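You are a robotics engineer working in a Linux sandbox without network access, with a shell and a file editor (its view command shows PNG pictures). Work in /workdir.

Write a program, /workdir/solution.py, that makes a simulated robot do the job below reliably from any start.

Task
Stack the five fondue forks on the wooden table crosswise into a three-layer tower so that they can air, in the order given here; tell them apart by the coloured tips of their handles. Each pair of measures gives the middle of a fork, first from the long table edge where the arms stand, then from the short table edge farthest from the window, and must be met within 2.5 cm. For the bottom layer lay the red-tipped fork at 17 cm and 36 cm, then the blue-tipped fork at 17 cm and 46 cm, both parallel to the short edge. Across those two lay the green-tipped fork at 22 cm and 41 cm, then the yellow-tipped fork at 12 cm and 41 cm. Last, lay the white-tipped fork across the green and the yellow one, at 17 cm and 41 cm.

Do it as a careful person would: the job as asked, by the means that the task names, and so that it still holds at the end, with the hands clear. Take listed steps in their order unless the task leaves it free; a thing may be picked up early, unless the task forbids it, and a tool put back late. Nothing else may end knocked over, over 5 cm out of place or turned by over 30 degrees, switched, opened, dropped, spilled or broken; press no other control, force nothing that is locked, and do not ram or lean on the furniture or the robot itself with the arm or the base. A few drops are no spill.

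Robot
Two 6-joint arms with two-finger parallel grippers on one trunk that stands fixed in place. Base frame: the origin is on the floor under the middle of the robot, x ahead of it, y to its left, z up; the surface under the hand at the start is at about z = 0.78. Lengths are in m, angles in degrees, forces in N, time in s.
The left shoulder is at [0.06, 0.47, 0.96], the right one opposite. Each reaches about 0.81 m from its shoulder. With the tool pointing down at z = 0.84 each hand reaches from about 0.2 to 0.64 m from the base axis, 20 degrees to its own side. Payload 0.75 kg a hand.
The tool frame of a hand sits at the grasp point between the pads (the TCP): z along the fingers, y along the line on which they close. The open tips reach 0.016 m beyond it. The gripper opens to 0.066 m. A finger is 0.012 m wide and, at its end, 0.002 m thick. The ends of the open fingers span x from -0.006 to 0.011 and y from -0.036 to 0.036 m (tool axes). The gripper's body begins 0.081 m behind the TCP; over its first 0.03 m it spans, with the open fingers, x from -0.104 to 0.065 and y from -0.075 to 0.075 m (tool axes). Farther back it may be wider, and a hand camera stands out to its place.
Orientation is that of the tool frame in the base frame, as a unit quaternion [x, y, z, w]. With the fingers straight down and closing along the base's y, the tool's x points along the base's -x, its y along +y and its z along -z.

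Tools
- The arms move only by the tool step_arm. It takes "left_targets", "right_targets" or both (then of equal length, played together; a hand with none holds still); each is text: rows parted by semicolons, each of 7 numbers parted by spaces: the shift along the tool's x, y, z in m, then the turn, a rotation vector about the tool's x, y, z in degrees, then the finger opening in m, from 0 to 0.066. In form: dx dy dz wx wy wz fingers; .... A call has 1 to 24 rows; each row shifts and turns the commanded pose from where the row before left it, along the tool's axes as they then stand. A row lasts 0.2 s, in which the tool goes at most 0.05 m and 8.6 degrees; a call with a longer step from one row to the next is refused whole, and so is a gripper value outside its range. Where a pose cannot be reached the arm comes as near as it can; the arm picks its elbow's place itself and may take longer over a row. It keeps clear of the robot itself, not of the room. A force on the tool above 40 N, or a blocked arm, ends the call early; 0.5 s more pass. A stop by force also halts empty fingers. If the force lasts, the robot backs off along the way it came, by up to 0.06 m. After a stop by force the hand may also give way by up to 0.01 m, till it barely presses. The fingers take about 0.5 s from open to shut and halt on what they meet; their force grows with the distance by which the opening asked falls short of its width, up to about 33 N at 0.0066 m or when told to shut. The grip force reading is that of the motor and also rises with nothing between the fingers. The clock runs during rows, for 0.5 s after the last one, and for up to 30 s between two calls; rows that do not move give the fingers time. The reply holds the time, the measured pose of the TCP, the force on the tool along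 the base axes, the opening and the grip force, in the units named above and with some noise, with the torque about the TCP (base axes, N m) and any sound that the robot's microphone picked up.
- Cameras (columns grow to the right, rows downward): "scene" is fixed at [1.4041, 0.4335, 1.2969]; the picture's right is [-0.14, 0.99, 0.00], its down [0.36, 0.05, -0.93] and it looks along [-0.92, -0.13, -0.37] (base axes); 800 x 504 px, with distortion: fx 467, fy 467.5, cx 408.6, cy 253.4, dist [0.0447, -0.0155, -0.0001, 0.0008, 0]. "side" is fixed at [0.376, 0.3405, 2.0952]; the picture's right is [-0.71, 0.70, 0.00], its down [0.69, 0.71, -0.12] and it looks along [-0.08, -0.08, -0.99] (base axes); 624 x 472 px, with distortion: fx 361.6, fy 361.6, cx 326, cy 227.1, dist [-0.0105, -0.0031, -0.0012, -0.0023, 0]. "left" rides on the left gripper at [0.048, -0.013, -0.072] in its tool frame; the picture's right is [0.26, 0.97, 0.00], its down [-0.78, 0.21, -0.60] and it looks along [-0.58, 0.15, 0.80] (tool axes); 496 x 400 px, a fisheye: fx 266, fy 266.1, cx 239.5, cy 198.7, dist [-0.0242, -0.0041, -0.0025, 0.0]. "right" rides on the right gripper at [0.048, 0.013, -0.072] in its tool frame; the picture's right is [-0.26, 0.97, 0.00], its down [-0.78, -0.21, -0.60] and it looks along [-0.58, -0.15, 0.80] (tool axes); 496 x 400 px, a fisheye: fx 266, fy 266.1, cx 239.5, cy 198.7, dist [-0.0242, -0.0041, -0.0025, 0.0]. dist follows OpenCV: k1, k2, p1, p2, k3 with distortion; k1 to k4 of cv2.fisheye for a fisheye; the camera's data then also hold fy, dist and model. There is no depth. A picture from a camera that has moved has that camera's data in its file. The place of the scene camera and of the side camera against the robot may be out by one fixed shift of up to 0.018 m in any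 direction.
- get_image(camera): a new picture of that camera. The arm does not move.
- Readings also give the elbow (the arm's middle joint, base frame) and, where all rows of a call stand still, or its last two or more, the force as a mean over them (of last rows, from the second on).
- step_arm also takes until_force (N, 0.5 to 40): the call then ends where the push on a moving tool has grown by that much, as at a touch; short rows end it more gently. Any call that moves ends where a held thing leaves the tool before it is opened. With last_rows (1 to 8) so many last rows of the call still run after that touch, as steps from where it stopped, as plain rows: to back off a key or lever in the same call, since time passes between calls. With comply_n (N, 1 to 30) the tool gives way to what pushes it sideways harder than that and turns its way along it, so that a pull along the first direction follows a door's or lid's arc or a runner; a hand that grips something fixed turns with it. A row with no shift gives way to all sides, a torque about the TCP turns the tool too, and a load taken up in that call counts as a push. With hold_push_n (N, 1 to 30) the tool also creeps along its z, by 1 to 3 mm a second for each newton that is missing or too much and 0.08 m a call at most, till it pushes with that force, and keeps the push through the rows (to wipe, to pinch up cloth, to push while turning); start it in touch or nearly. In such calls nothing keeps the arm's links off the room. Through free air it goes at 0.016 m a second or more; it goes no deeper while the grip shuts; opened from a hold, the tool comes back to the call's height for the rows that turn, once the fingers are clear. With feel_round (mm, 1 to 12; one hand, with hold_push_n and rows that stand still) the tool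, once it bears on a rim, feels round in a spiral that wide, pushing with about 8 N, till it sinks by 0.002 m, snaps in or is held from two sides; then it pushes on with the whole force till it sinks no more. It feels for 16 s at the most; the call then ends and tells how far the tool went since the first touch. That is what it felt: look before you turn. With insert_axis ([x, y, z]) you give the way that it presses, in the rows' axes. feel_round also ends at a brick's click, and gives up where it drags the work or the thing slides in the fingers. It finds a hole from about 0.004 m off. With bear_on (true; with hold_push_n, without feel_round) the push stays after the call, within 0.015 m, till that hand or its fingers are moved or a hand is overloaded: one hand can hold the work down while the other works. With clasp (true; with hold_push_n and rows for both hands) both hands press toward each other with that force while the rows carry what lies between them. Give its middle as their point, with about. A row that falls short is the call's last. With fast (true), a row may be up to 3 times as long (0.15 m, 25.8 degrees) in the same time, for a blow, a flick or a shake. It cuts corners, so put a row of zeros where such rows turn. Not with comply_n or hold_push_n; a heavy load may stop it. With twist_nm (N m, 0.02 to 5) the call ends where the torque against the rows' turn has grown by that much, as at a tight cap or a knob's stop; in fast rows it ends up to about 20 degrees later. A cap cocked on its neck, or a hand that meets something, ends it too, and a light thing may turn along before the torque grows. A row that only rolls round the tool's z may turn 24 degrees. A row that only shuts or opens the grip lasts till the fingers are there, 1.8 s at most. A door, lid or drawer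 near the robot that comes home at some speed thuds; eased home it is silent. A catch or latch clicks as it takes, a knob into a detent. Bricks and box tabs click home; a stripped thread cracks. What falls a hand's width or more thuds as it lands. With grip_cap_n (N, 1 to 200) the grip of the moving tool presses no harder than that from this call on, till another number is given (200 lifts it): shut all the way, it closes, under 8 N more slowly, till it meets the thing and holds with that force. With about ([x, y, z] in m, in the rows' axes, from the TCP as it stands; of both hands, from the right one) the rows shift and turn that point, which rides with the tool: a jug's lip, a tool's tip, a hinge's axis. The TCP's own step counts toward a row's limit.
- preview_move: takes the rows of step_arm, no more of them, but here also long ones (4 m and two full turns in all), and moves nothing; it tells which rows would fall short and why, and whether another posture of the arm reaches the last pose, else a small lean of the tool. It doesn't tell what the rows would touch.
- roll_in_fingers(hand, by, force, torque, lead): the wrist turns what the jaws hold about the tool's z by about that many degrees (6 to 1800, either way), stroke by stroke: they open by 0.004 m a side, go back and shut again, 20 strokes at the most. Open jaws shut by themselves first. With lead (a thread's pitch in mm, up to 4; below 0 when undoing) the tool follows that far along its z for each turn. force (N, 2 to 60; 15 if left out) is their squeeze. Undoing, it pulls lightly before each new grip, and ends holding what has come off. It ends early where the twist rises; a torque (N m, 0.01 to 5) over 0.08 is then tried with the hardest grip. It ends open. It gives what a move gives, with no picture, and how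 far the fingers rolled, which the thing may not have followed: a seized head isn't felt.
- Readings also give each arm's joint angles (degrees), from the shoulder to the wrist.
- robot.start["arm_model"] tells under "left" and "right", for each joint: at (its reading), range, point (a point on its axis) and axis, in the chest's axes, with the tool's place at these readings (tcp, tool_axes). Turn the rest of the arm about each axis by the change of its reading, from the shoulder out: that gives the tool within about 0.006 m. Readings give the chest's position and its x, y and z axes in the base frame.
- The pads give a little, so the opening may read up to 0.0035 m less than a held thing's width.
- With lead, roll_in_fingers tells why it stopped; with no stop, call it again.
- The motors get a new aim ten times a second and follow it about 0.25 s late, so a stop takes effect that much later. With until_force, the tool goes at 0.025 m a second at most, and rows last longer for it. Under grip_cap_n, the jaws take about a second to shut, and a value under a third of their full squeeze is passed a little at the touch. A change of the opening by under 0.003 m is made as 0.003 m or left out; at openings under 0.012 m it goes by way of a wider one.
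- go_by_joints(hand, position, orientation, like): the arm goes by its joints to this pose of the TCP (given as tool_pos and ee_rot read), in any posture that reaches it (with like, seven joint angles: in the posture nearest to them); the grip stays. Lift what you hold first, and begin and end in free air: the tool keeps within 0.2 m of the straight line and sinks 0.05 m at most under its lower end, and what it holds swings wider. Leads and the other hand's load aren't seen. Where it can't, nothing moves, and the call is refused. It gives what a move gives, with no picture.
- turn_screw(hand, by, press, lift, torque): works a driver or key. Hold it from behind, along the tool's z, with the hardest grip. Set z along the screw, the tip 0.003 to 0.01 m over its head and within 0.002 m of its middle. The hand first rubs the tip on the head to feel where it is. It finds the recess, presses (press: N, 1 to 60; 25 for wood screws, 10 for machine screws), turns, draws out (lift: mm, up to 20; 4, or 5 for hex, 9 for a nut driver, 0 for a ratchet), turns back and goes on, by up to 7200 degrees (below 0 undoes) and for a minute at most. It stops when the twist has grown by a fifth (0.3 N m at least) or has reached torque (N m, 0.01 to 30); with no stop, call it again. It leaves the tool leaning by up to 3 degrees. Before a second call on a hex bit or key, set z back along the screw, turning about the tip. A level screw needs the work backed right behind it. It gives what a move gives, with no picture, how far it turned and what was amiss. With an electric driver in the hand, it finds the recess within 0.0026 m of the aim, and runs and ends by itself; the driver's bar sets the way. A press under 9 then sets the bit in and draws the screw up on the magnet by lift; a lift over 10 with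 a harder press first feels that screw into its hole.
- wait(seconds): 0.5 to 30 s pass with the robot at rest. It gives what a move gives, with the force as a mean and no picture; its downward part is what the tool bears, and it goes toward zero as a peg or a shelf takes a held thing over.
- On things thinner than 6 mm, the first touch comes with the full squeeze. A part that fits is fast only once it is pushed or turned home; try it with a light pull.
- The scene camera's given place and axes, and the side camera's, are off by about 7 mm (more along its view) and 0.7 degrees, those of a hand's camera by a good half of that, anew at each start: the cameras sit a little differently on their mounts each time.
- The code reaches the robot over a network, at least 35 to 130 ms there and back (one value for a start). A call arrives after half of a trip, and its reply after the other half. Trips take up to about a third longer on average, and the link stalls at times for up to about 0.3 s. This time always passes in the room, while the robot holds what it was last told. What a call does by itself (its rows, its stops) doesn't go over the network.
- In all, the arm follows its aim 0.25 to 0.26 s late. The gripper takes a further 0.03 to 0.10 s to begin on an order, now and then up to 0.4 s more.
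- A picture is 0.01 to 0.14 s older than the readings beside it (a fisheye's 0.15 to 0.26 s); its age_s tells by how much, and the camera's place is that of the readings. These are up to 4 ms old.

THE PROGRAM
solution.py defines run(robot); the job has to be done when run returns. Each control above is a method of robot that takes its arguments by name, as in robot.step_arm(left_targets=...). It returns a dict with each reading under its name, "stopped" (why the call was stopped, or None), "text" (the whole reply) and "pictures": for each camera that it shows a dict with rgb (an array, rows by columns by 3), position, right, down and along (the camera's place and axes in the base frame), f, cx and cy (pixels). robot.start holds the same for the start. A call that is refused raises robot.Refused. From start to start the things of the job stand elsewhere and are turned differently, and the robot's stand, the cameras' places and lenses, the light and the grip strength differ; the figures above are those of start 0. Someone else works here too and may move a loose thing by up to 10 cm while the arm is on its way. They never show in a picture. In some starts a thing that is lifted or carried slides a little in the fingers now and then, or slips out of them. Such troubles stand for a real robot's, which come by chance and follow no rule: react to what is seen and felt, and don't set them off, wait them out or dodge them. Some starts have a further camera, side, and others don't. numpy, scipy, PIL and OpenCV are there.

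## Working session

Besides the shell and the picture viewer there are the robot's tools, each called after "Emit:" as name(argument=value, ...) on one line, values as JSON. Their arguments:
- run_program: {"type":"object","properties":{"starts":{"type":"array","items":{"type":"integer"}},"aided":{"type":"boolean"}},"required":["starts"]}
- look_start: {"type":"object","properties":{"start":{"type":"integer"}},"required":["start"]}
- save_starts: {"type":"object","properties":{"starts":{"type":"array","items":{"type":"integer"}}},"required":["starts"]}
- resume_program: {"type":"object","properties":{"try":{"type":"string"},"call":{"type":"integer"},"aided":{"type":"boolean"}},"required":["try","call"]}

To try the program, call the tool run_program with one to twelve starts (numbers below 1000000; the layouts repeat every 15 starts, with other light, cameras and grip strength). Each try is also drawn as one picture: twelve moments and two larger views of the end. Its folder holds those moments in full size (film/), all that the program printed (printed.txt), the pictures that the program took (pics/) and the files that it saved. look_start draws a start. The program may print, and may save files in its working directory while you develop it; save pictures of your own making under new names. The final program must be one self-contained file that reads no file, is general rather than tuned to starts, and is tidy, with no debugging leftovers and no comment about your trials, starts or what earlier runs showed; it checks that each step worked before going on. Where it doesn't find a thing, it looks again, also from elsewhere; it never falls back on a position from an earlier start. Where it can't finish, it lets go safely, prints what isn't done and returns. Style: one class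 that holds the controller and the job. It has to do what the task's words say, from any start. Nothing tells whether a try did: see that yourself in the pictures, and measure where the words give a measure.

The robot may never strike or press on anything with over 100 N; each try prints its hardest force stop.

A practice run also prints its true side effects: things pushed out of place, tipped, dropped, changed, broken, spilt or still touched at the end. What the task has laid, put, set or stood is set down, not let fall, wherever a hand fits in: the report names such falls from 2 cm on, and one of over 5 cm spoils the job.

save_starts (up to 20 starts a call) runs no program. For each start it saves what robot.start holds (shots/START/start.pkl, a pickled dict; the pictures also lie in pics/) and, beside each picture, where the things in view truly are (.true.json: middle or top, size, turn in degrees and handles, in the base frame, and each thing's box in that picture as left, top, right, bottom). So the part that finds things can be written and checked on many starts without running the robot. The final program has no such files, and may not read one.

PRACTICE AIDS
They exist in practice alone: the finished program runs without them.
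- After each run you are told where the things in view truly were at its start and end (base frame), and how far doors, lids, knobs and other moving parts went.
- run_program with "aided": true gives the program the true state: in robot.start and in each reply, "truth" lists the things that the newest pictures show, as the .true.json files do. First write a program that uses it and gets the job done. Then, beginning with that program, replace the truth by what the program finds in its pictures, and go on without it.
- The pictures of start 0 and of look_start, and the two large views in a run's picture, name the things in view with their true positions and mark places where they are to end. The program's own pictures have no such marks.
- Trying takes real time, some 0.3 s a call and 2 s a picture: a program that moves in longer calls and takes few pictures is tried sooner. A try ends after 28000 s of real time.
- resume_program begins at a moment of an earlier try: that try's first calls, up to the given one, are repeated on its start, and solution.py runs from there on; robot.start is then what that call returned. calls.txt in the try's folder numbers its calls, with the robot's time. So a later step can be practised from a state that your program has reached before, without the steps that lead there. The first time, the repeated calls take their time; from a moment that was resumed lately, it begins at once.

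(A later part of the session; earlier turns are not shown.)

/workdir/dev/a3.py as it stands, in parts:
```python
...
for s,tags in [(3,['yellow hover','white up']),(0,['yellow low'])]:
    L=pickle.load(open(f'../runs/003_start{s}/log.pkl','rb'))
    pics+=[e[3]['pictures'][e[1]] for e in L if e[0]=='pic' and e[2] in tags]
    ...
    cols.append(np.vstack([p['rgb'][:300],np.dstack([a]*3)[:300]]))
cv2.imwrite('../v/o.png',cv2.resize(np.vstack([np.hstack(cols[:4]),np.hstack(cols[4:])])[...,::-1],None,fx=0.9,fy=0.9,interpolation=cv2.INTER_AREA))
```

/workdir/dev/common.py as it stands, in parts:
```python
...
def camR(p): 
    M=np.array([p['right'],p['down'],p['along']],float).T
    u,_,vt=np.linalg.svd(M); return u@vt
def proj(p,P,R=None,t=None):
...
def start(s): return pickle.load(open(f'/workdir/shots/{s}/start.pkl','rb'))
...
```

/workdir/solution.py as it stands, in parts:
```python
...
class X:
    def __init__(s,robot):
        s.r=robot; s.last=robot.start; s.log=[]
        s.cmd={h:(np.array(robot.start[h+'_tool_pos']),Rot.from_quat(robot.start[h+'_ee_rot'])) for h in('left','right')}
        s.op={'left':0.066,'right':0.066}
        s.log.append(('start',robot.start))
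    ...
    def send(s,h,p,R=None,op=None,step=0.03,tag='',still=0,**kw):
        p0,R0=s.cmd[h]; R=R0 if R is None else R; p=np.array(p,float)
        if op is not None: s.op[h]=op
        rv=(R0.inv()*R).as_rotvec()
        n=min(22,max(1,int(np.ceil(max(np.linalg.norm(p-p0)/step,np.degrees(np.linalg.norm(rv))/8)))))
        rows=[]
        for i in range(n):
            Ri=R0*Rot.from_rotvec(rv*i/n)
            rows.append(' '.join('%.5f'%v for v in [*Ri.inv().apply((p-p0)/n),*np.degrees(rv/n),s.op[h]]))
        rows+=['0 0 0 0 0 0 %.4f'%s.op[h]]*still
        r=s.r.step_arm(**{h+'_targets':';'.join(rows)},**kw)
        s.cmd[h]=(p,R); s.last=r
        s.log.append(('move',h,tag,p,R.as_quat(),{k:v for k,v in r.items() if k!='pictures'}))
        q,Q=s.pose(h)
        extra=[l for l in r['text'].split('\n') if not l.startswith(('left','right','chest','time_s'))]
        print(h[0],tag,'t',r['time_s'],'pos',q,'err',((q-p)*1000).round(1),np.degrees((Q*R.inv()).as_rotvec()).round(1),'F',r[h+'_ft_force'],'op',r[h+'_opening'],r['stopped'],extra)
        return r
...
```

View /workdir/v/o.png

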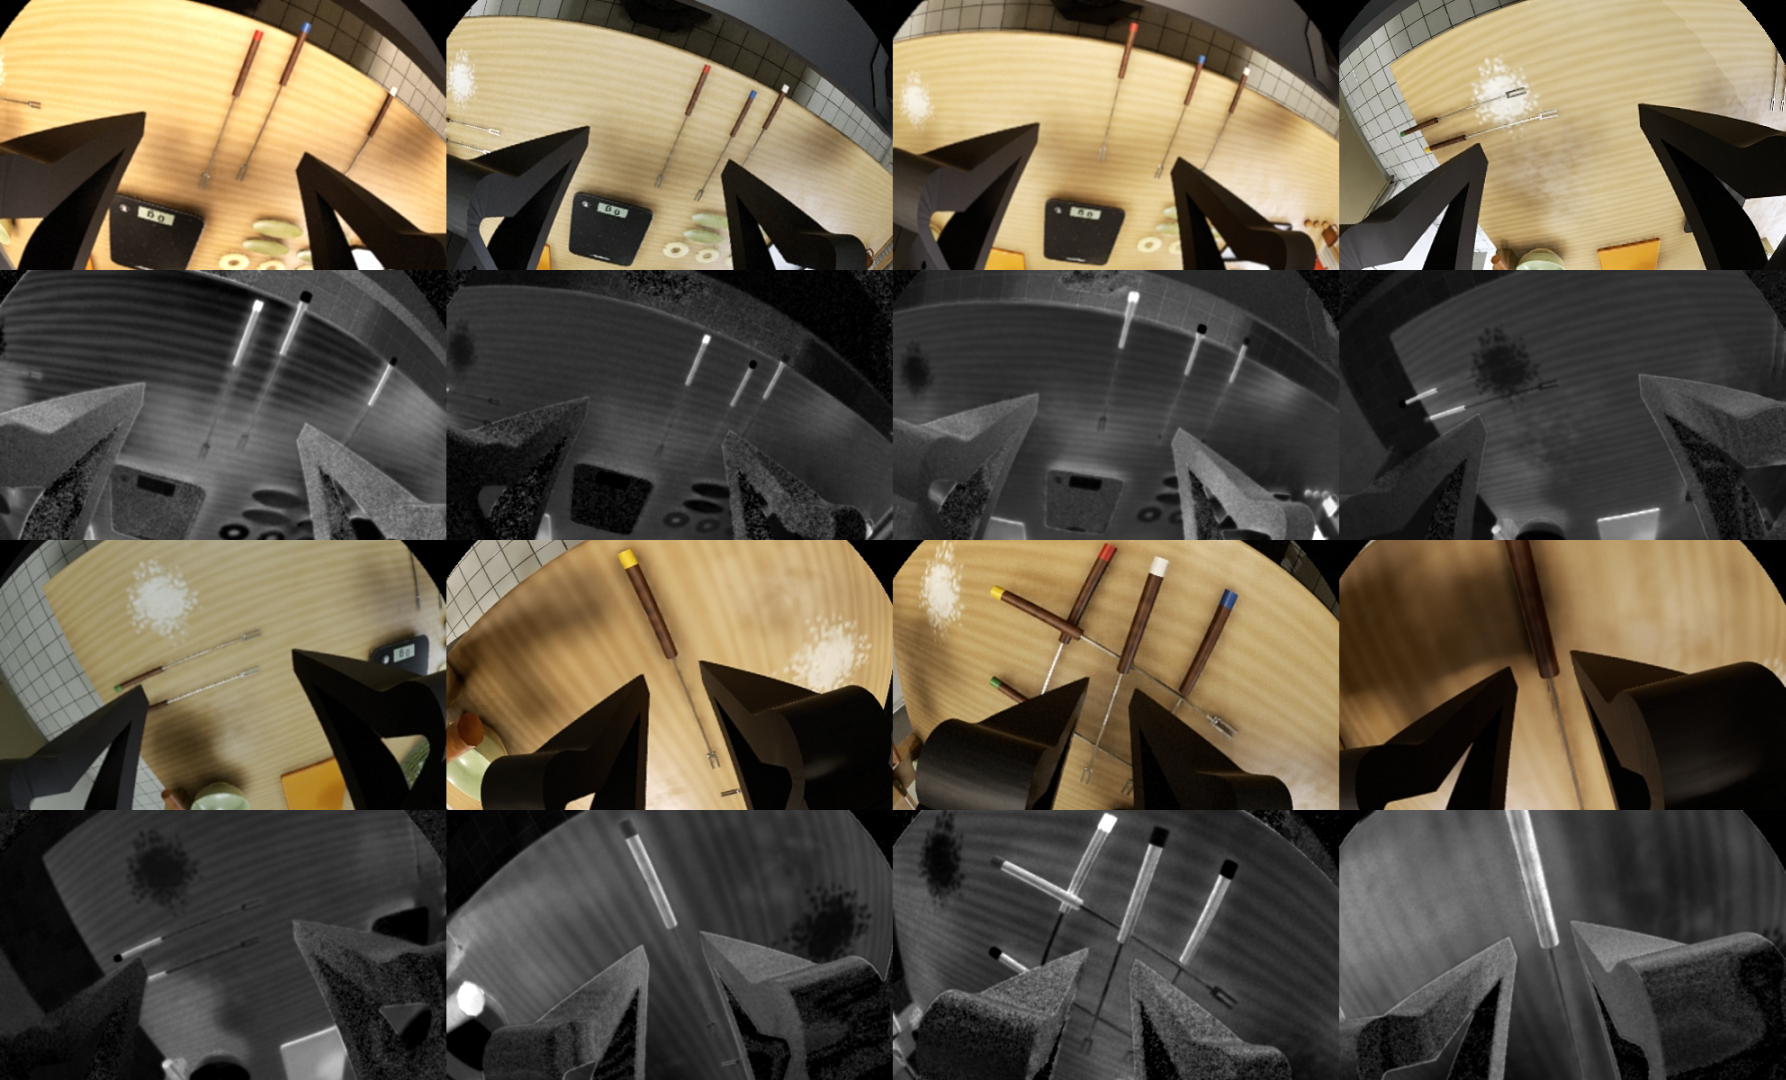

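```bash
cd /workdir/dev; cat > det.py <<'EOF'
from common import *
from scipy import ndimage
def sample(p,img,P,R=None,t=None):
    uv=proj(p,P.reshape(-1,3),R,t).reshape(*P.shape[:-1],2).astype(np.float32)
    return cv2.remap(img,uv[...,0],uv[...,1],cv2.INTER_LINEAR,borderValue=(np.nan,)*4)
def prep(p):
    im=cv2.GaussianBlur(p['rgb'].astype(np.float32),(0,0),0.6)
    l=np.log(im+12)
    f=np.dstack([l[...,0]-l[...,1],l[...,2]-l[...,1],l[...,1]])
    m=(im[...,1]>np.percentile(im[...,1],55))&(f[...,1]<-0.2)
    return f-np.median(f[m],0)
def detect(p,z=0.785,R=None,t=None,res=0.002):
    f=prep(p); t=np.array(p['position']) if t is None else t
    g=np.arange(-0.4,0.4,res)
    X,Y=np.meshgrid(t[0]+g,t[1]+g,indexing='ij')
    red=sample(p,f[...,0],np.dstack([X,Y,0*X+z]),R,t)
    red=np.clip(np.nan_to_num(red,nan=0),-0.05,0.6)
    red=cv2.GaussianBlur(red,(0,0),0.7)
    best=np.zeros_like(red);ang=np.zeros_like(red)
    for a in np.radians(np.arange(0,180,6)):
        k=np.zeros((25,25),np.float32)
        for s in np.linspace(-11,11,45): k[int(round(12+s*np.cos(a))),int(round(12+s*np.sin(a)))]=1
        A=cv2.filter2D(red,-1,k/k.sum())
        sh=lambda d:cv2.warpAffine(A,np.float32([[1,0,d*np.cos(a)],[0,1,-d*np.sin(a)]]),A.shape[::-1])
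        sc=A-np.maximum(sh(5.5),sh(-5.5))
        ang[sc>best]=a;best=np.maximum(best,sc)
    out=[]
    for it in range(12):
        i,j=np.unravel_index(best.argmax(),best.shape)
        sc=best[i,j]
        if sc<0.1:break
        c=np.array([X[i,j],Y[i,j],z]);a=ang[i,j]
        r=refine(p,f,c,a,R,t)
        c,u,s0,s1=r[:4]
        al=(X-c[0])*u[0]+(Y-c[1])*u[1];ac=-(X-c[0])*u[1]+(Y-c[1])*u[0]
        best[(al>s0-0.025)&(al<s1+0.025)&(abs(ac)<0.009)]=0; best[i-2:i+3,j-2:j+3]=0
        out.append(dict(score=sc,c=c,u=u,s0=s0,s1=s1,strip=r[4],w=r[5]))
    return out
S=np.arange(-160,161)*0.001; T=np.arange(-30,31)*0.0005
def refine(p,f,c,a,R,t):
    for it in range(3):
        u=np.array([np.cos(a),np.sin(a),0]);n=np.array([-u[1],u[0],0])
        st=sample(p,f,c+S[:,None,None]*u+T[None,:,None]*n,R,t)
        red=np.nan_to_num(st[...,0])
        mid=red[:,abs(T)<=0.003].mean(1); fl=red[:,abs(T)>=0.009]
        core=abs(S)<0.02
        hi=np.median(mid[core]);lo=np.median(fl[core])
        on=ndimage.binary_closing(mid>(hi+lo)/2,np.ones(5))
        lab,_=ndimage.label(on); k=np.bincount(lab[core])[1:].argmax()+1 if lab[core].any() else 0
        idx=np.flatnonzero(lab==k); s0,s1=S[idx[0]],S[idx[-1]]
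        if it==2 or len(idx)<15:break
        idx=idx[3:-3]
        w=np.clip((red[idx]-lo)/(hi-lo+1e-6)-0.25,0,0.5)*(abs(T)<0.010)
        off=(w*T).sum(1)/(w.sum(1)+1e-9); wd=w.sum(1)
        ok=abs(wd-np.median(wd))<0.25*np.median(wd)+1e-9
        if ok.sum()<5: break
        k1,k0=np.polyfit(S[idx][ok],off[ok],1); m=(s0+s1)/2
        c=c+m*u+(k0+k1*m)*n; a+=np.arctan(k1)
    w=((np.median(red[idx],0)-lo)>(hi-lo)/2).sum()*0.0005
    return c,u,s0,s1,st,w
def logpics(path):
    L=pickle.load(open(path,'rb')); out=[]
    for e in L:
        if e[0]=='pic': out.append((e[1],e[2],e[3]['pictures'][e[1]],e[3].get('truth'),e[4]))
    return L[0][1],out
if __name__=='__main__':
    import time
    st,P=logpics('../runs/003_start3/log.pkl')
    for h,tag,p,tr,rd in P[:60]:
        if tag.split()[-1] not in('hover','low','up'): continue
        t0=time.time();D=detect(p)
        print(tag,round(time.time()-t0,2),[(round(float(d['score']),2),int((d['s1']-d['s0'])*1000),round(d['w']*1000,1)) for d in D])
EOF
python3 det.py
```

```text
red1 hover 0.31 [(0.33, 72, np.float64(11.5)), (0.32, 87, np.float64(9.5)), (0.28, 72, np.float64(10.0)), (0.19, 63, np.float64(9.0)), (0.16, 83, np.float64(9.5)), (0.15, 316, np.float64(24.0)), (0.15, 37, np.float64(9.5)), (0.13, 41, np.float64(11.0)), (0.13, 51, np.float64(11.0)), (0.13, 146, np.float64(19.0)), (0.12, 28, np.float64(10.0)), (0.12, 20, np.float64(14.0))]
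red1 low 0.29 [(0.39, 74, np.float64(11.5)), (0.33, 66, np.float64(11.0)), (0.29, 81, np.float64(9.0)), (0.14, 81, np.float64(8.0)), (0.13, 86, np.float64(13.0)), (0.13, 74, np.float64(12.0)), (0.13, 316, np.float64(24.0)), (0.12, 119, np.float64(21.5)), (0.11, 75, np.float64(12.0)), (0.1, 54, np.float64(16.0)), (0.1, 16, np.float64(30.5)), (0.1, 20, np.float64(21.5))]
red1 up 0.28 [(0.34, 91, np.float64(9.5)), (0.28, 72, np.float64(8.0)), (0.22, 74, np.float64(9.5)), (0.19, 32, np.float64(10.0)), (0.17, 316, np.float64(18.0)), (0.16, 153, np.float64(30.5)), (0.14, 48, np.float64(12.5)), (0.13, 28, np.float64(13.5)), (0.12, 54, np.float64(13.0)), (0.11, 293, np.float64(14.5)), (0.11, 109, np.float64(12.0)), (0.11, 22, np.float64(14.5))]
red hover 0.27 [(0.35, 70, np.float64(11.0)), (0.32, 89, np.float64(9.5)), (0.18, 10, np.float64(14.5)), (0.17, 320, np.float64(0.0)), (0.16, 316, np.float64(15.0)), (0.14, 19, np.float64(4.0)), (0.13, 155, np.float64(22.5)), (0.13, 217, np.float64(20.0)), (0.12, 320, np.float64(0.0)), (0.12, 70, np.float64(11.5)), (0.12, 78, np.float64(6.5)), (0.11, 9, np.float64(17.0))]
red low 0.27 [(0.26, 80, np.float64(9.5)), (0.14, 11, np.float64(29.0)), (0.14, 71, np.float64(17.0)), (0.14, 15, np.float64(30.5)), (0.14, 50, np.float64(21.0)), (0.13, 196, np.float64(30.5)), (0.13, 77, np.float64(9.5)), (0.13, 19, np.float64(8.0)), (0.12, 14, np.float64(30.5)), (0.12, 299, np.float64(23.0)), (0.11, 79, np.float64(13.5)), (0.11, 69, np.float64(9.0))]
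red up 0.28 [(0.31, 90, np.float64(9.0)), (0.18, 89, np.float64(8.0)), (0.17, 26, np.float64(11.5)), (0.16, 35, np.float64(9.5)), (0.16, 71, np.float64(21.5)), (0.15, 316, np.float64(24.5)), (0.13, 40, np.float64(22.5)), (0.13, 23, np.float64(21.5)), (0.12, 60, np.float64(7.5)), (0.12, 140, np.float64(22.5)), (0.11, 316, np.float64(10.5)), (0.11, 25, np.float64(20.0))]
blue hover 0.25 [(0.26, 74, np.float64(9.5)), (0.22, 74, np.float64(9.0)), (0.18, 162, np.float64(21.5)), (0.13, 153, np.float64(23.5)), (0.11, 176, np.float64(23.5)), (0.11, 103, np.float64(23.5))]
blue low 0.27 [(0.34, 74, np.float64(10.0)), (0.28, 75, np.float64(8.0)), (0.17, 316, np.float64(23.0)), (0.14, 129, np.float64(15.5)), (0.13, 162, np.float64(22.5)), (0.12, 82, np.float64(15.5)), (0.12, 47, np.float64(14.0))]
blue up 0.28 [(0.22, 84, np.float64(11.0)), (0.22, 76, np.float64(9.5)), (0.19, 316, np.float64(22.0)), (0.14, 89, np.float64(19.0)), (0.13, 13, np.float64(16.0)), (0.13, 23, np.float64(22.0)), (0.12, 11, np.float64(18.0)), (0.12, 316, np.float64(17.0)), (0.12, 48, np.float64(12.0)), (0.12, 127, np.float64(23.0)), (0.11, 140, np.float64(11.5)), (0.11, 95, np.float64(17.0))]
green hover 0.25 [(0.34, 42, np.float64(14.5)), (0.26, 73, np.float64(10.5)), (0.24, 40, np.float64(7.5)), (0.22, 72, np.float64(9.5)), (0.16, 38, np.float64(14.0)), (0.16, 249, np.float64(11.5)), (0.1, 35, np.float64(15.0))]
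green low 0.28 [(0.33, 155, np.float64(14.0)), (0.26, 72, np.float64(8.0)), (0.23, 86, np.float64(8.0)), (0.2, 21, np.float64(24.0)), (0.18, 33, np.float64(22.0)), (0.17, 109, np.float64(13.5)), (0.17, 250, np.float64(22.5)), (0.15, 102, np.float64(15.5)), (0.15, 316, np.float64(10.5)), (0.1, 38, np.float64(15.0)), (0.1, 70, np.float64(16.0))]
green up 0.27 [(0.37, 88, np.float64(9.5)), (0.26, 61, np.float64(15.0)), (0.21, 77, np.float64(10.5)), (0.18, 23, np.float64(11.5)), (0.18, 296, np.float64(9.5)), (0.17, 22, np.float64(25.5)), (0.16, 20, np.float64(16.0)), (0.15, 30, np.float64(5.5)), (0.15, 104, np.float64(21.5)), (0.14, 36, np.float64(16.0)), (0.13, 13, np.float64(30.0)), (0.12, 21, np.float64(20.0))]
yellow hover 0.27 [(0.25, 48, np.float64(21.5)), (0.24, 48, np.float64(21.0)), (0.24, 48, np.float64(21.5)), (0.21, 49, np.float64(13.0)), (0.2, 48, np.float64(21.5)), (0.2, 49, np.float64(21.0)), (0.19, 74, np.float64(9.5)), (0.18, 46, np.float64(21.0)), (0.18, 48, np.float64(14.0)), (0.17, 74, np.float64(17.0)), (0.15, 54, np.float64(20.5)), (0.15, 316, np.float64(12.0))]
yellow low 0.27 [(0.24, 68, np.float64(7.0)), (0.23, 104, np.float64(21.5)), (0.23, 107, np.float64(21.0)), (0.21, 104, np.float64(21.5)), (0.2, 110, np.float64(21.0)), (0.19, 92, np.float64(5.0)), (0.16, 316, np.float64(11.5)), (0.15, 93, np.float64(15.0)), (0.13, 316, np.float64(12.0)), (0.12, 89, np.float64(17.0)), (0.11, 68, np.float64(16.5))]
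yellow up 0.28 [(0.37, 89, np.float64(9.5)), (0.24, 77, np.float64(11.0)), (0.21, 28, np.float64(11.5)), (0.2, 80, np.float64(10.5)), (0.18, 12, np.float64(20.5)), (0.18, 80, np.float64(10.5)), (0.16, 24, np.float64(16.0)), (0.15, 9, np.float64(24.0)), (0.14, 316, np.float64(12.0)), (0.14, 21, np.float64(13.5)), (0.13, 18, np.float64(29.0)), (0.11, 22, np.float64(25.5))]
white hover 0.23 [(0.21, 74, np.float64(9.0)), (0.14, 316, np.float64(24.5)), (0.14, 166, np.float64(18.5))]
white low 0.25 [(0.27, 76, np.float64(7.5)), (0.15, 316, np.float64(16.5)), (0.12, 81, np.float64(18.0)), (0.11, 93, np.float64(16.0))]
white up 0.3 [(0.27, 88, np.float64(9.5)), (0.27, 82, np.float64(10.0)), (0.26, 76, np.float64(9.0)), (0.23, 34, np.float64(7.0)), (0.2, 80, np.float64(10.0)), (0.18, 88, np.float64(10.0)), (0.16, 58, np.float64(10.0)), (0.14, 9, np.float64(27.5)), (0.14, 26, np.float64(23.5)), (0.14, 26, np.float64(12.0)), (0.13, 68, np.float64(15.0)), (0.12, 22, np.float64(13.0))]
```

```bash
cd /workdir/dev; cat > a4.py <<'EOF'
from det import *
st,P=logpics('../runs/003_start0/log.pkl')
rows=[]
for h in('left','right'):
    wide=st['pictures'][h]['rgb']
    nar=np.max([p['rgb'] for hh,tag,p,tr,rd in P if hh==h and abs(rd[h+'_opening']-0.024)<0.0005],0)
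    row=[]
    for im in(wide,nar):
        im=cv2.resize((np.clip((im/255.)**0.5,0,1)*255).astype(np.uint8),None,fx=1.8,fy=1.8,interpolation=cv2.INTER_CUBIC)[144:]
        for x in range(0,496,50): cv2.line(im,(int(x*1.8),0),(int(x*1.8),720),(0,160,255),1); cv2.putText(im,str(x),(int(x*1.8)+2,12),0,0.45,(0,0,255),1)
        for y in range(100,400,50): cv2.line(im,(0,int(y*1.8)-144),(900,int(y*1.8)-144),(0,160,255),1); cv2.putText(im,str(y),(2,int(y*1.8)-146),0,0.45,(0,0,255),1)
        row.append(im)
    rows.append(np.hstack(row))
cv2.imwrite('../v/o.png',np.vstack(rows)[...,::-1])
EOF
python3 a4.py
```

```text
(no output)
```

View /workdir/v/o.png

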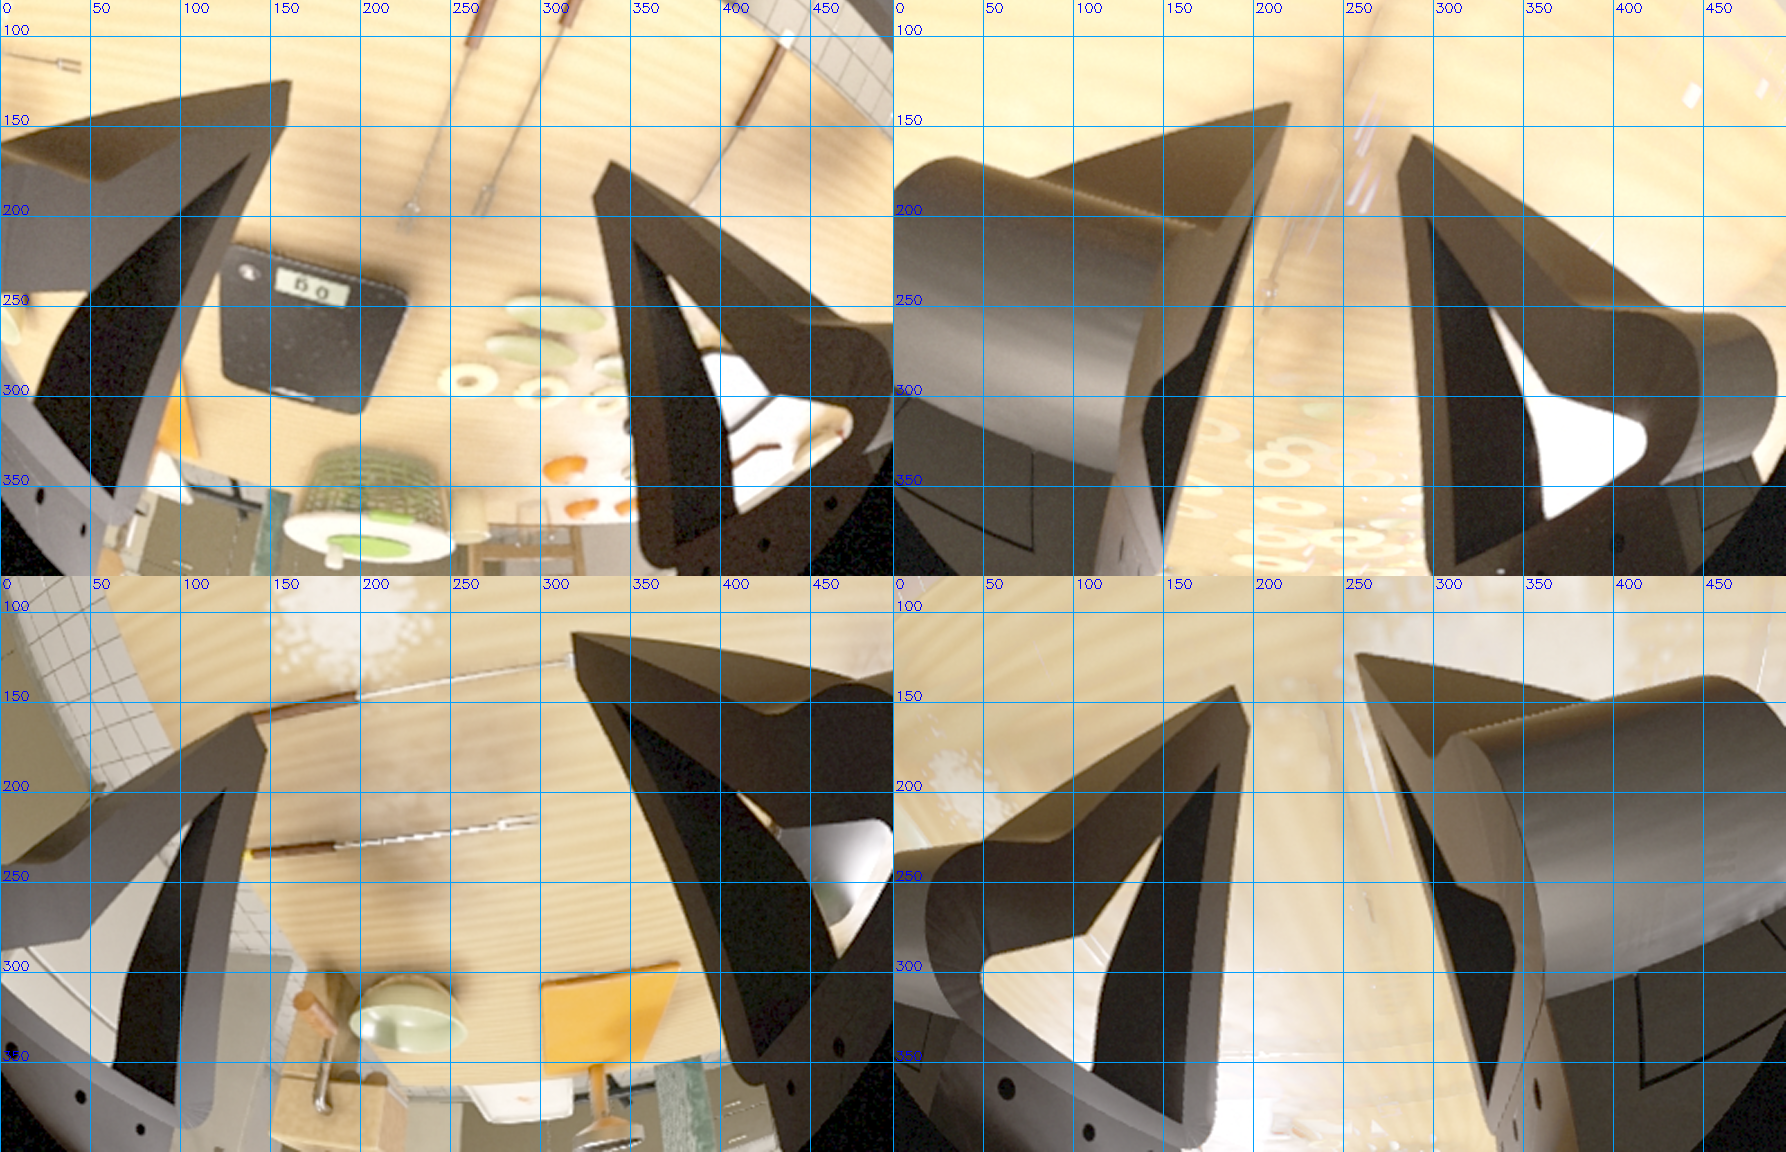

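```bash
cd /workdir/dev; cat > fing.py <<'EOF'
from det import *
from scipy.optimize import least_squares, minimize
def mount(p,rd,h):
    R=Rot.from_quat(rd[h+'_ee_rot']).as_matrix()
    return R.T@camR(p), R.T@(np.array(p['position'])-rd[h+'_tool_pos'])
def side(P,s,o): return np.c_[P[:,0],s*(P[:,1]+o/2),P[:,2]]
if __name__=='__main__':
    d=start(0); 
    M={h:mount(d['pictures'][h],d,h) for h in('left','right')}
    obs={('left',-1):dict(A=(161,124),B=(159,150),C=(66,385)),('left',1):dict(A=(339,169),B=(329,189),C=(356,392)),
         ('right',-1):dict(A=(139,156),B=(148,177),C=(115,385)),('right',1):dict(A=(317,111),B=(320,137),C=(415,362))}
    pts={}
    for k in 'ABC':
        f=lambda x:np.concatenate([proj(d['pictures'][h],side(x[None],s,0.066),*M[h])[0]-o[k] for (h,s),o in obs.items()])
        r=least_squares(f,[0,0,0.01]); pts[k]=r.x; print(k,r.x.round(4),r.fun.round(0))
    G=np.array([pts['C'],pts['B'],pts['A'],[0.012,0.015,-0.03]])
    data=[]
    for s in range(20):
        d=start(s)
        for h in('left','right'):
            p=d['pictures'][h]
            data.append((p,mount(p,d,h),np.log(cv2.GaussianBlur(p['rgb'][...,1].astype(np.float32),(0,0),1.0)+25),d[h+'_opening']))
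    def edges(G):
        a=[G[1]+(G[0]-G[1])*k for k in np.linspace(.02,.45,14)]+[G[1]+(G[2]-G[1])*k for k in np.linspace(.2,.8,5)]+[G[2]+(G[3]-G[2])*k for k in np.linspace(.04,.7,14)]
        dr=[G[1]-G[0]]*14+[G[2]-G[1]]*5+[G[3]-G[2]]*14
        return np.array(a),np.array(dr)
    def geo(G,dat,off):
        p,(R,t),g,o=dat; a,dr=edges(G); U=[];N=[]
        for s in(-1,1):
            u=proj(p,side(a,s,o),R,t+off); v=proj(p,side(a+dr*.01,s,o),R,t+off)-u; v/=np.linalg.norm(v,axis=1)[:,None]
            U.append(u);N.append(s*np.c_[v[:,1],-v[:,0]])
        return np.vstack(U),np.vstack(N)
    at=lambda g,u:ndimage.map_coordinates(g,[u[...,1],u[...,0]],order=1,mode='nearest')
    offs=[]
    for dat in data:
        def sc(off,w=3):
            u,n=geo(G,dat,off); return -np.mean(at(dat[2],u+w*n)-at(dat[2],u-w*n))
        gr=np.arange(-0.009,0.0091,0.003)
        o=min((np.array([a,b,c]) for a in gr for b in gr for c in gr),key=lambda o:sc(o,6))
        offs.append(minimize(lambda x:sc(x/1000),o*1000,method='Powell').x/1000)
    offs=np.array(offs)
    for it,w in enumerate([14,10,6,4,3,3]):
        E=[]
        for dat,off in zip(data,offs):
            u,n=geo(G,dat,off); k=np.arange(-w,w+.1,.25)
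            lin=np.exp(dat[2])
            pr=at(lin,u[:,None]+(k[None,:,None]+.7)*n[:,None])-at(lin,u[:,None]+(k[None,:,None]-.7)*n[:,None])
            E.append((u+k[pr.argmax(1)][:,None]*n,n))
        def f(x):
            Gx=x[:12].reshape(4,3)/1000;O=x[12:].reshape(-1,3)/1000; r=[]
            for dat,off,(e,n) in zip(data,O,E): r.append(((geo(Gx,dat,off)[0]-e)*n).sum(1))
            return np.r_[np.concatenate(r),O.mean(0)*1e4,(Gx-G).ravel()*100,Gx[:3,1]*3e3]
        r=least_squares(f,np.r_[G.ravel(),offs.ravel()]*1000,loss='soft_l1',f_scale=0.5,max_nfev=6)
        G=r.x[:12].reshape(4,3)/1000;offs=r.x[12:].reshape(-1,3)/1000
        print(it,G.round(4).tolist(),np.median(abs(r.fun)).round(2),offs.std(0).round(4),abs(offs).max(0).round(4))
    print((offs*1000).round(1)[:10])
    pickle.dump((G,offs),open('fing.pkl','wb'))
EOF
time python3 fing.py
```

```text
A [ 0.0189 -0.0041  0.0009] [-2. -8. -2. -9. -1.  8. -1.  8.]
B [ 0.0113 -0.0048 -0.0009] [-2. -9. -1. -8. -0.  8. -2.  8.]
C [-0.0101  0.0019 -0.0636] [ -2. -18.   3.   2.   2.  10.  -5.   9.]
0 [[-0.0109, 0.0008, -0.0634], [0.0109, -0.0041, -0.0007], [0.0208, -0.0042, 0.001], [0.0155, 0.0168, -0.0297]] 1.83 [0.0038 0.0033 0.0052] [0.0138 0.0085 0.0178]
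1 [[-0.0112, 0.0009, -0.0633], [0.01, -0.0043, -0.0011], [0.0187, -0.0046, -0.0004], [0.0205, 0.0193, -0.0288]] 0.61 [0.004  0.0033 0.0052] [0.0142 0.0085 0.0179]
2 [[-0.0117, 0.0013, -0.0631], [0.0099, -0.0045, -0.0001], [0.0191, -0.0046, -0.0005], [0.0218, 0.0179, -0.0299]] 0.33 [0.004  0.0032 0.0054] [0.014  0.0084 0.0184]
3 [[-0.0122, 0.0015, -0.0628], [0.0098, -0.0044, 0.0002], [0.0188, -0.0044, 0.0], [0.0227, 0.0162, -0.0311]] 0.26 [0.0041 0.0032 0.0057] [0.0138 0.0084 0.0178]
4 [[-0.015, 0.0016, -0.0592], [0.0075, -0.0047, 0.0022], [0.0161, -0.0043, 0.0028], [0.0217, 0.015, -0.032]] 0.26 [0.0041 0.0032 0.0057] [0.0113 0.0085 0.0196]
5 [[-0.0149, 0.0016, -0.0592], [0.0075, -0.0047, 0.0022], [0.0161, -0.0043, 0.0029], [0.0217, 0.015, -0.032]] 0.25 [0.0041 0.0032 0.0057] [0.0113 0.0085 0.0196]
[[-1.4 -1.1  3.4]
 [-5.9 -0.7  1.6]
 [ 3.8  0.1 -2.2]
 [ 0.1 -5.7  5.7]
 [-0.5 -1.4 -0.4]
 [ 2.5 -3.1  2.4]
 [ 6.9  1.2 -2.2]
 [ 3.3 -6.9 -3.9]
 [ 4.   3.   3.5]
 [ 5.9 -1.9 -5.2]]
real	0m33.505s
user	0m34.751s
sys	0m0.199s
```

```bash
cd /workdir/dev; python3 - <<'EOF'
s=open('fing.py').read()
s=s.replace("r=least_squares(f,[0,0,0.01]); pts[k]=r.x;","r=least_squares(lambda x:np.r_[f(x),x[1]*1e5],[0,0,0.01]); pts[k]=r.x;")
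s=s.replace("[0.012,0.015,-0.03]","[0.018,0.02,-0.025]").replace("Gx[:3,1]*3e3","Gx[:3,1]*1e5").replace("max_nfev=6","max_nfev=12").replace("(Gx-G).ravel()*100","(Gx-G).ravel()*30")
open('fing.py','w').write(s)
EOF
time python3 fing.py
```

```text
A [ 0.0151 -0.      0.0102] [-7. -9. -4. -9.  2.  7.  5.  7. -0.]
B [ 0.0056 -0.      0.01  ] [ -9. -10.  -4.  -8.   3.   7.   5.   6.  -0.]
C [-0.0069  0.     -0.064 ] [  0. -18.   5.   1.   0.  10.  -9.  10.   0.]
0 [[-0.0123, 0.002, -0.0627], [0.0046, -0.0002, 0.0094], [0.0148, 0.0, 0.0093], [0.0206, 0.019, -0.0253]] 0.36 [0.0041 0.0031 0.0043] [0.016  0.0078 0.0193]
1 [[-0.0124, 0.002, -0.0626], [0.0044, -0.0, 0.0096], [0.0149, -0.0001, 0.0093], [0.0206, 0.0188, -0.0254]] 0.36 [0.0041 0.0031 0.0043] [0.016  0.0078 0.0192]
2 [[-0.0132, 0.0027, -0.0584], [0.004, -0.0, 0.0099], [0.0145, -0.0, 0.0098], [0.0209, 0.0178, -0.0259]] 0.33 [0.004  0.0031 0.0042] [0.0156 0.0078 0.0189]
3 [[-0.0075, 0.0014, -0.0106], [-0.0017, -0.0, 0.0156], [0.0088, -0.0, 0.0157], [0.0162, 0.0209, -0.0256]] 0.32 [0.0041 0.0031 0.0042] [0.01   0.0078 0.0131]
4 [[-0.0069, 0.0001, -0.0105], [-0.0016, -0.0, 0.0157], [0.0087, -0.0, 0.0158], [0.0161, 0.021, -0.0256]] 0.29 [0.0041 0.0031 0.0042] [0.01   0.0078 0.0132]
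5 [[-0.0065, 0.0, -0.0105], [-0.0016, -0.0, 0.0157], [0.0088, -0.0, 0.0158], [0.016, 0.0212, -0.0255]] 0.27 [0.0041 0.0031 0.0042] [0.01   0.0078 0.0131]
[[-4.  -3.1  5.3]
 [-9.1  1.1  3.4]
 [ 1.8 -1.6 -1.2]
 [ 1.9 -6.5 -0.8]
 [-3.  -3.5  1. ]
 [ 0.3 -1.5  4.3]
 [ 5.5 -0.6 -1. ]
 [ 1.2 -6.  -3.1]
 [ 2.1  1.6  5.6]
 [ 4.5 -0.1 -4.3]]
real	1m3.776s
user	1m8.287s
sys	0m0.167s
```

```bash
cd /workdir/dev; cat > fing2.py <<'EOF'
from fing import *
G=np.array([[-0.0065,0,-0.0105],[-0.0016,0,0.0157],[0.0088,0,0.0158],[0.016,0.0212,-0.0255]])
at=lambda g,u:ndimage.map_coordinates(g,[u[...,1],u[...,0]],order=1,mode='nearest')
def calib(p,rd,h):
    R,t=mount(p,rd,h); o=rd[h+'_opening']
    g=np.log(cv2.GaussianBlur(p['rgb'][...,0].astype(np.float32),(0,0),1.0)+25)
    a=np.array([G[1]+(G[0]-G[1])*k for k in np.linspace(.05,1,12)]+[G[1]+(G[2]-G[1])*k for k in np.linspace(.15,.85,8)]+[G[2]+(G[3]-G[2])*k for k in np.linspace(.04,.7,14)])
    dr=np.array([G[1]-G[0]]*12+[G[2]-G[1]]*8+[G[3]-G[2]]*14)
    P=np.vstack([side(a,s,o) for s in(-1,1)]);Q=np.vstack([side(a+dr*.01,s,o) for s in(-1,1)])
    v=proj(p,Q,R,t)-proj(p,P,R,t); v/=np.linalg.norm(v,axis=1)[:,None]
    n=np.c_[v[:,1],-v[:,0]]*np.repeat([-1,1],len(a))[:,None]
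    lin=np.exp(g)
    def sc(offs,w,im):
        u=proj(p,(P[None]-offs[:,None]).reshape(-1,3),R,t).reshape(len(offs),-1,2)
        return np.mean(at(im,u+w*n)-at(im,u-w*n),1)
    best=np.zeros(3)
    for step,k,w,im in[(0.0015,10,3,g),(0.0005,5,1.5,lin),(0.0002,4,1,lin)]:
        gr=np.arange(-k,k+1)*step; O=best+np.stack(np.meshgrid(gr,gr,gr),-1).reshape(-1,3)
        s=sc(O,w,im);best=O[s.argmax()]
    return best,sc(best[None],3,g)[0]
BL=np.array([[-0.0016,0,0.0157],[0.0088,0,0.0158],[0.0088,0.002,0.0158],[0.0195,0.030,-0.042],[-0.0165,0,-0.064],[0.017,0,-0.03],[0.0,0.05,-0.075],[-0.0165,0,-0.075]])
BU=np.array([[0.022+0.0085*np.cos(a),y,-0.046+0.0085*np.sin(a)] for a in np.radians(range(0,360,45)) for y in(0,0.032)]+[[0.0,0.0,-0.07],[0.02,0.06,-0.07],[0.025,0,-0.07]])
def mask(p,R,t,o):
    m=np.zeros(p['rgb'].shape[:2],np.uint8)
    for s in(-1,1):
        for H in(BL,BU):
            u=proj(p,side(H,s,o),R,t); cv2.fillConvexPoly(m,cv2.convexHull(u.round().astype(np.int32)),1)
    return m
if __name__=='__main__':
    _,offs=pickle.load(open('fing.pkl','rb'))
    for s in range(20):
        d=start(s)
        for i,h in enumerate(('left','right')):
            o,q=calib(d['pictures'][h],d,h); print((o*1000).round(1),((o-offs[2*s+i])*1000).round(1),round(q,2),end=' | ')
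        print()
    ims=[]
    for s in(0,3):
      st,P=logpics(f'../runs/003_start{s}/log.pkl')
      for h in('left','right'):
        off,_=calib(st['pictures'][h],st,h)
        L=[(st['pictures'][h],st)]+[(p,rd) for hh,tag,p,tr,rd in P if hh==h and tag in('blue hover','blue lift','green hover','green lift')]
        for p,rd in L:
            R,t=mount(p,rd,h); m=mask(p,R,t+off,rd[h+'_opening'])
            im=(np.clip((p['rgb']/255.)**0.6,0,1)*255).astype(np.uint8); cv2.drawContours(im,cv2.findContours(m,cv2.RETR_LIST,cv2.CHAIN_APPROX_NONE)[0],-1,(255,0,255),1); ims.append(im[80:])
    cv2.imwrite('../v/o.png',np.vstack([np.hstack(ims[i:i+3]) for i in range(0,9,3)])[...,::-1])
EOF
time python3 fing2.py
```

```text
[-4.  -3.   5.5] [-0.   0.1  0.2] 1.23 | [-9.   1.   3.5] [ 0.1 -0.1  0.1] 1.17 | 
[ 2.  -1.5 -1.3] [ 0.2  0.1 -0.1] 1.11 | [ 1.7 -6.5 -0.4] [-0.2 -0.   0.4] 1.1 | 
[-3.  -3.3  1.2] [0.  0.2 0.2] 1.22 | [ 0.3 -1.5  4.4] [-0.   0.   0.1] 1.24 | 
[ 5.5 -0.5 -1. ] [ 0.   0.1 -0. ] 1.25 | [ 1.2 -6.  -2.9] [-0.  -0.   0.2] 1.27 | 
[2.2 1.7 5.6] [ 0.1  0.1 -0. ] 1.28 | [ 4.3 -0.4 -3.7] [-0.2 -0.3  0.6] 1.25 | 
[-2.3  3.   8.8] [0.1 0.1 0.1] 1.25 | [-3.3 -3.5  1.9] [ 0.1  0.  -0. ] 1.22 | 
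[-6.3 -1.8  0.1] [0.1 0.2 0. ] 1.18 | [-2.5  2.2 -0.2] [ 0.1 -0.1  0. ] 1.12 | 
[ 4.7 -1.7 -2.3] [ 0.1  0.  -0.2] 1.25 | [ 3.2  0.5 -4.7] [ 0.1 -0.  -0.1] 1.17 | 
[ 10.   -1.3 -12.8] [-0.   0.2  0.3] 1.16 | [-1.8  2.5  2.1] [-0.  -0.2  0.3] 1.12 | 
[ 2.7 -3.5  1.1] [ 0.1  0.  -0. ] 1.31 | [-2.5 -1.5  1. ] [-0.1 -0.1  0.4] 1.25 | 
[  3.7  -3.7 -10.1] [-0.1  0.1  0.4] 1.25 | [ 2.8 -2.8 -4.3] [-0.  -0.1  0.2] 1.25 | 
[1.7 3.2 0. ] [0.  0.1 0.3] 1.32 | [-0.8  2.2  6.2] [ 0.2 -0.2 -0.1] 1.3 | 
[-2.2  0.5  1.2] [ 0.  0. -0.] 1.25 | [-2.3  2.2  3.2] [-0.1 -0.1  0.4] 1.28 | 
[-5.8  1.8  0.8] [0.1 0.1 0.1] 1.14 | [ 3.5  2.5 -4.2] [ 0.1  0.  -0.1] 1.23 | 
[-4.5  5.3  4.2] [-0.  -0.   0.3] 1.34 | [-0.7  0.  -6.1] [-0.1 -0.2  0.5] 1.15 | 
[0.8 7.8 2.9] [-0.1  0.   0.3] 1.36 | [ 3.5 -0.5 -0.5] [0. 0. 0.] 1.25 | 
[3.  3.3 0. ] [-0.1  0.1  0.3] 1.17 | [ 4.5  2.8 -2.6] [ 0.1 -0.  -0. ] 1.04 | 
[-1.7  3.5  5.1] [-0.1  0.   0.3] 1.25 | [-9.7 -3.   3.6] [ 0.  -0.2  0.2] 1.13 | 
[10.  -1.  -8.1] [ 4.4  1.6 -9.2] 1.29 | [-3.2 -3.  -1.8] [ 0.  -0.1  0.2] 1.12 | 
[-0.5 -3.5 -0.1] [0.1 0.2 0. ] 1.2 | [-1.3 -3.3  0.8] [ 0.1 -0.1  0. ] 1.24 | 
real	0m4.115s
user	0m7.272s
sys	0m0.566s
```

View /workdir/v/o.png

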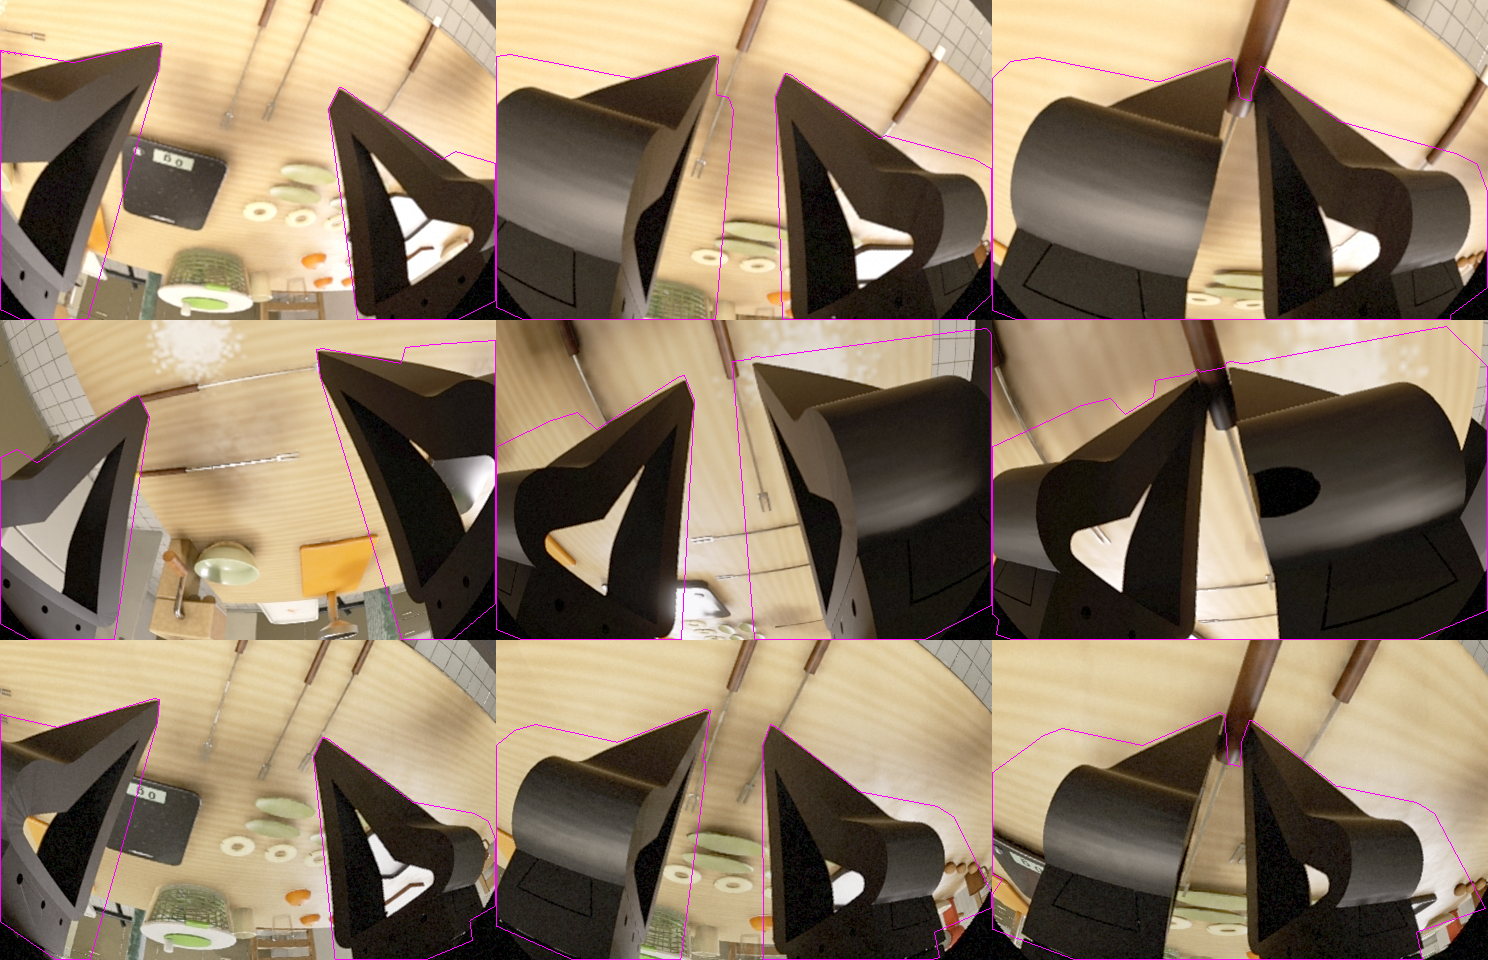

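```bash
cd /workdir/dev; cat > fing3.py <<'EOF'
from fing2 import *
import fing2
D=[]
for s in(0,3,9):
    st,P=logpics(f'../runs/003_start{s}/log.pkl')
    for h in('left','right'):
        off,_=calib(st['pictures'][h],st,h); R,t=mount(st['pictures'][h],st,h)
        for o in(0.024,0.0098):
            ims=[p['rgb'] for hh,tag,p,tr,rd in P if hh==h and abs(rd[h+'_opening']-o)<0.0006]
            m=np.max(ims,0).astype(float); dark=(m[...,0]<135)
            dark=np.maximum.accumulate(ndimage.binary_opening(dark,iterations=2)&(np.arange(400)[:,None]>90),0)
            D.append((st['pictures'][h],R,t+off,o,dark))
def setp(x):
    xc,zc,r,y0,y1,xb,yb=x/1000
    fing2.BU=np.array([[xc+r*np.cos(a),y,zc+r*np.sin(a)] for a in np.radians(range(0,360,30)) for y in(y0,y1)]+[[xb,yb,-0.06],[-0.01,y0,-0.07],[-0.01,yb,-0.07]])
def cost(x):
    setp(x); c=0
    for p,R,t,o,dark in D:
        m=mask(p,R,t,o)>0; c+=2*(dark&~m)[100:330].sum()+(m&~dark)[100:330].sum()
    return c/len(D)
x=np.array([12,-42,9,2,30,5,50.]);b=cost(x);rng=np.random.default_rng(0)
for i in range(1500):
    y=x+rng.normal(size=7)*rng.choice([0.2,0.7,2]);c=cost(y)
    if c<b:x,b=y,c
print(x.round(1),b);setp(x)
ims=[]
for p,R,t,o,dark in D[:9]:
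    im=np.dstack([dark*200]*3).astype(np.uint8); cv2.drawContours(im,cv2.findContours(mask(p,R,t,o),cv2.RETR_LIST,cv2.CHAIN_APPROX_NONE)[0],-1,(255,0,255),1); ims.append(im[80:])
cv2.imwrite('../v/o.png',cv2.resize(np.vstack([np.hstack(ims[i:i+3]) for i in range(0,9,3)]),None,fx=.7,fy=.7,interpolation=cv2.INTER_AREA))
EOF
time python3 fing3.py
```

```text
[ 16.3 -50.   11.1  -2.6  25.9  -6.7  47.9] 8654.75
real	0m5.304s
user	0m5.883s
sys	0m0.244s
```

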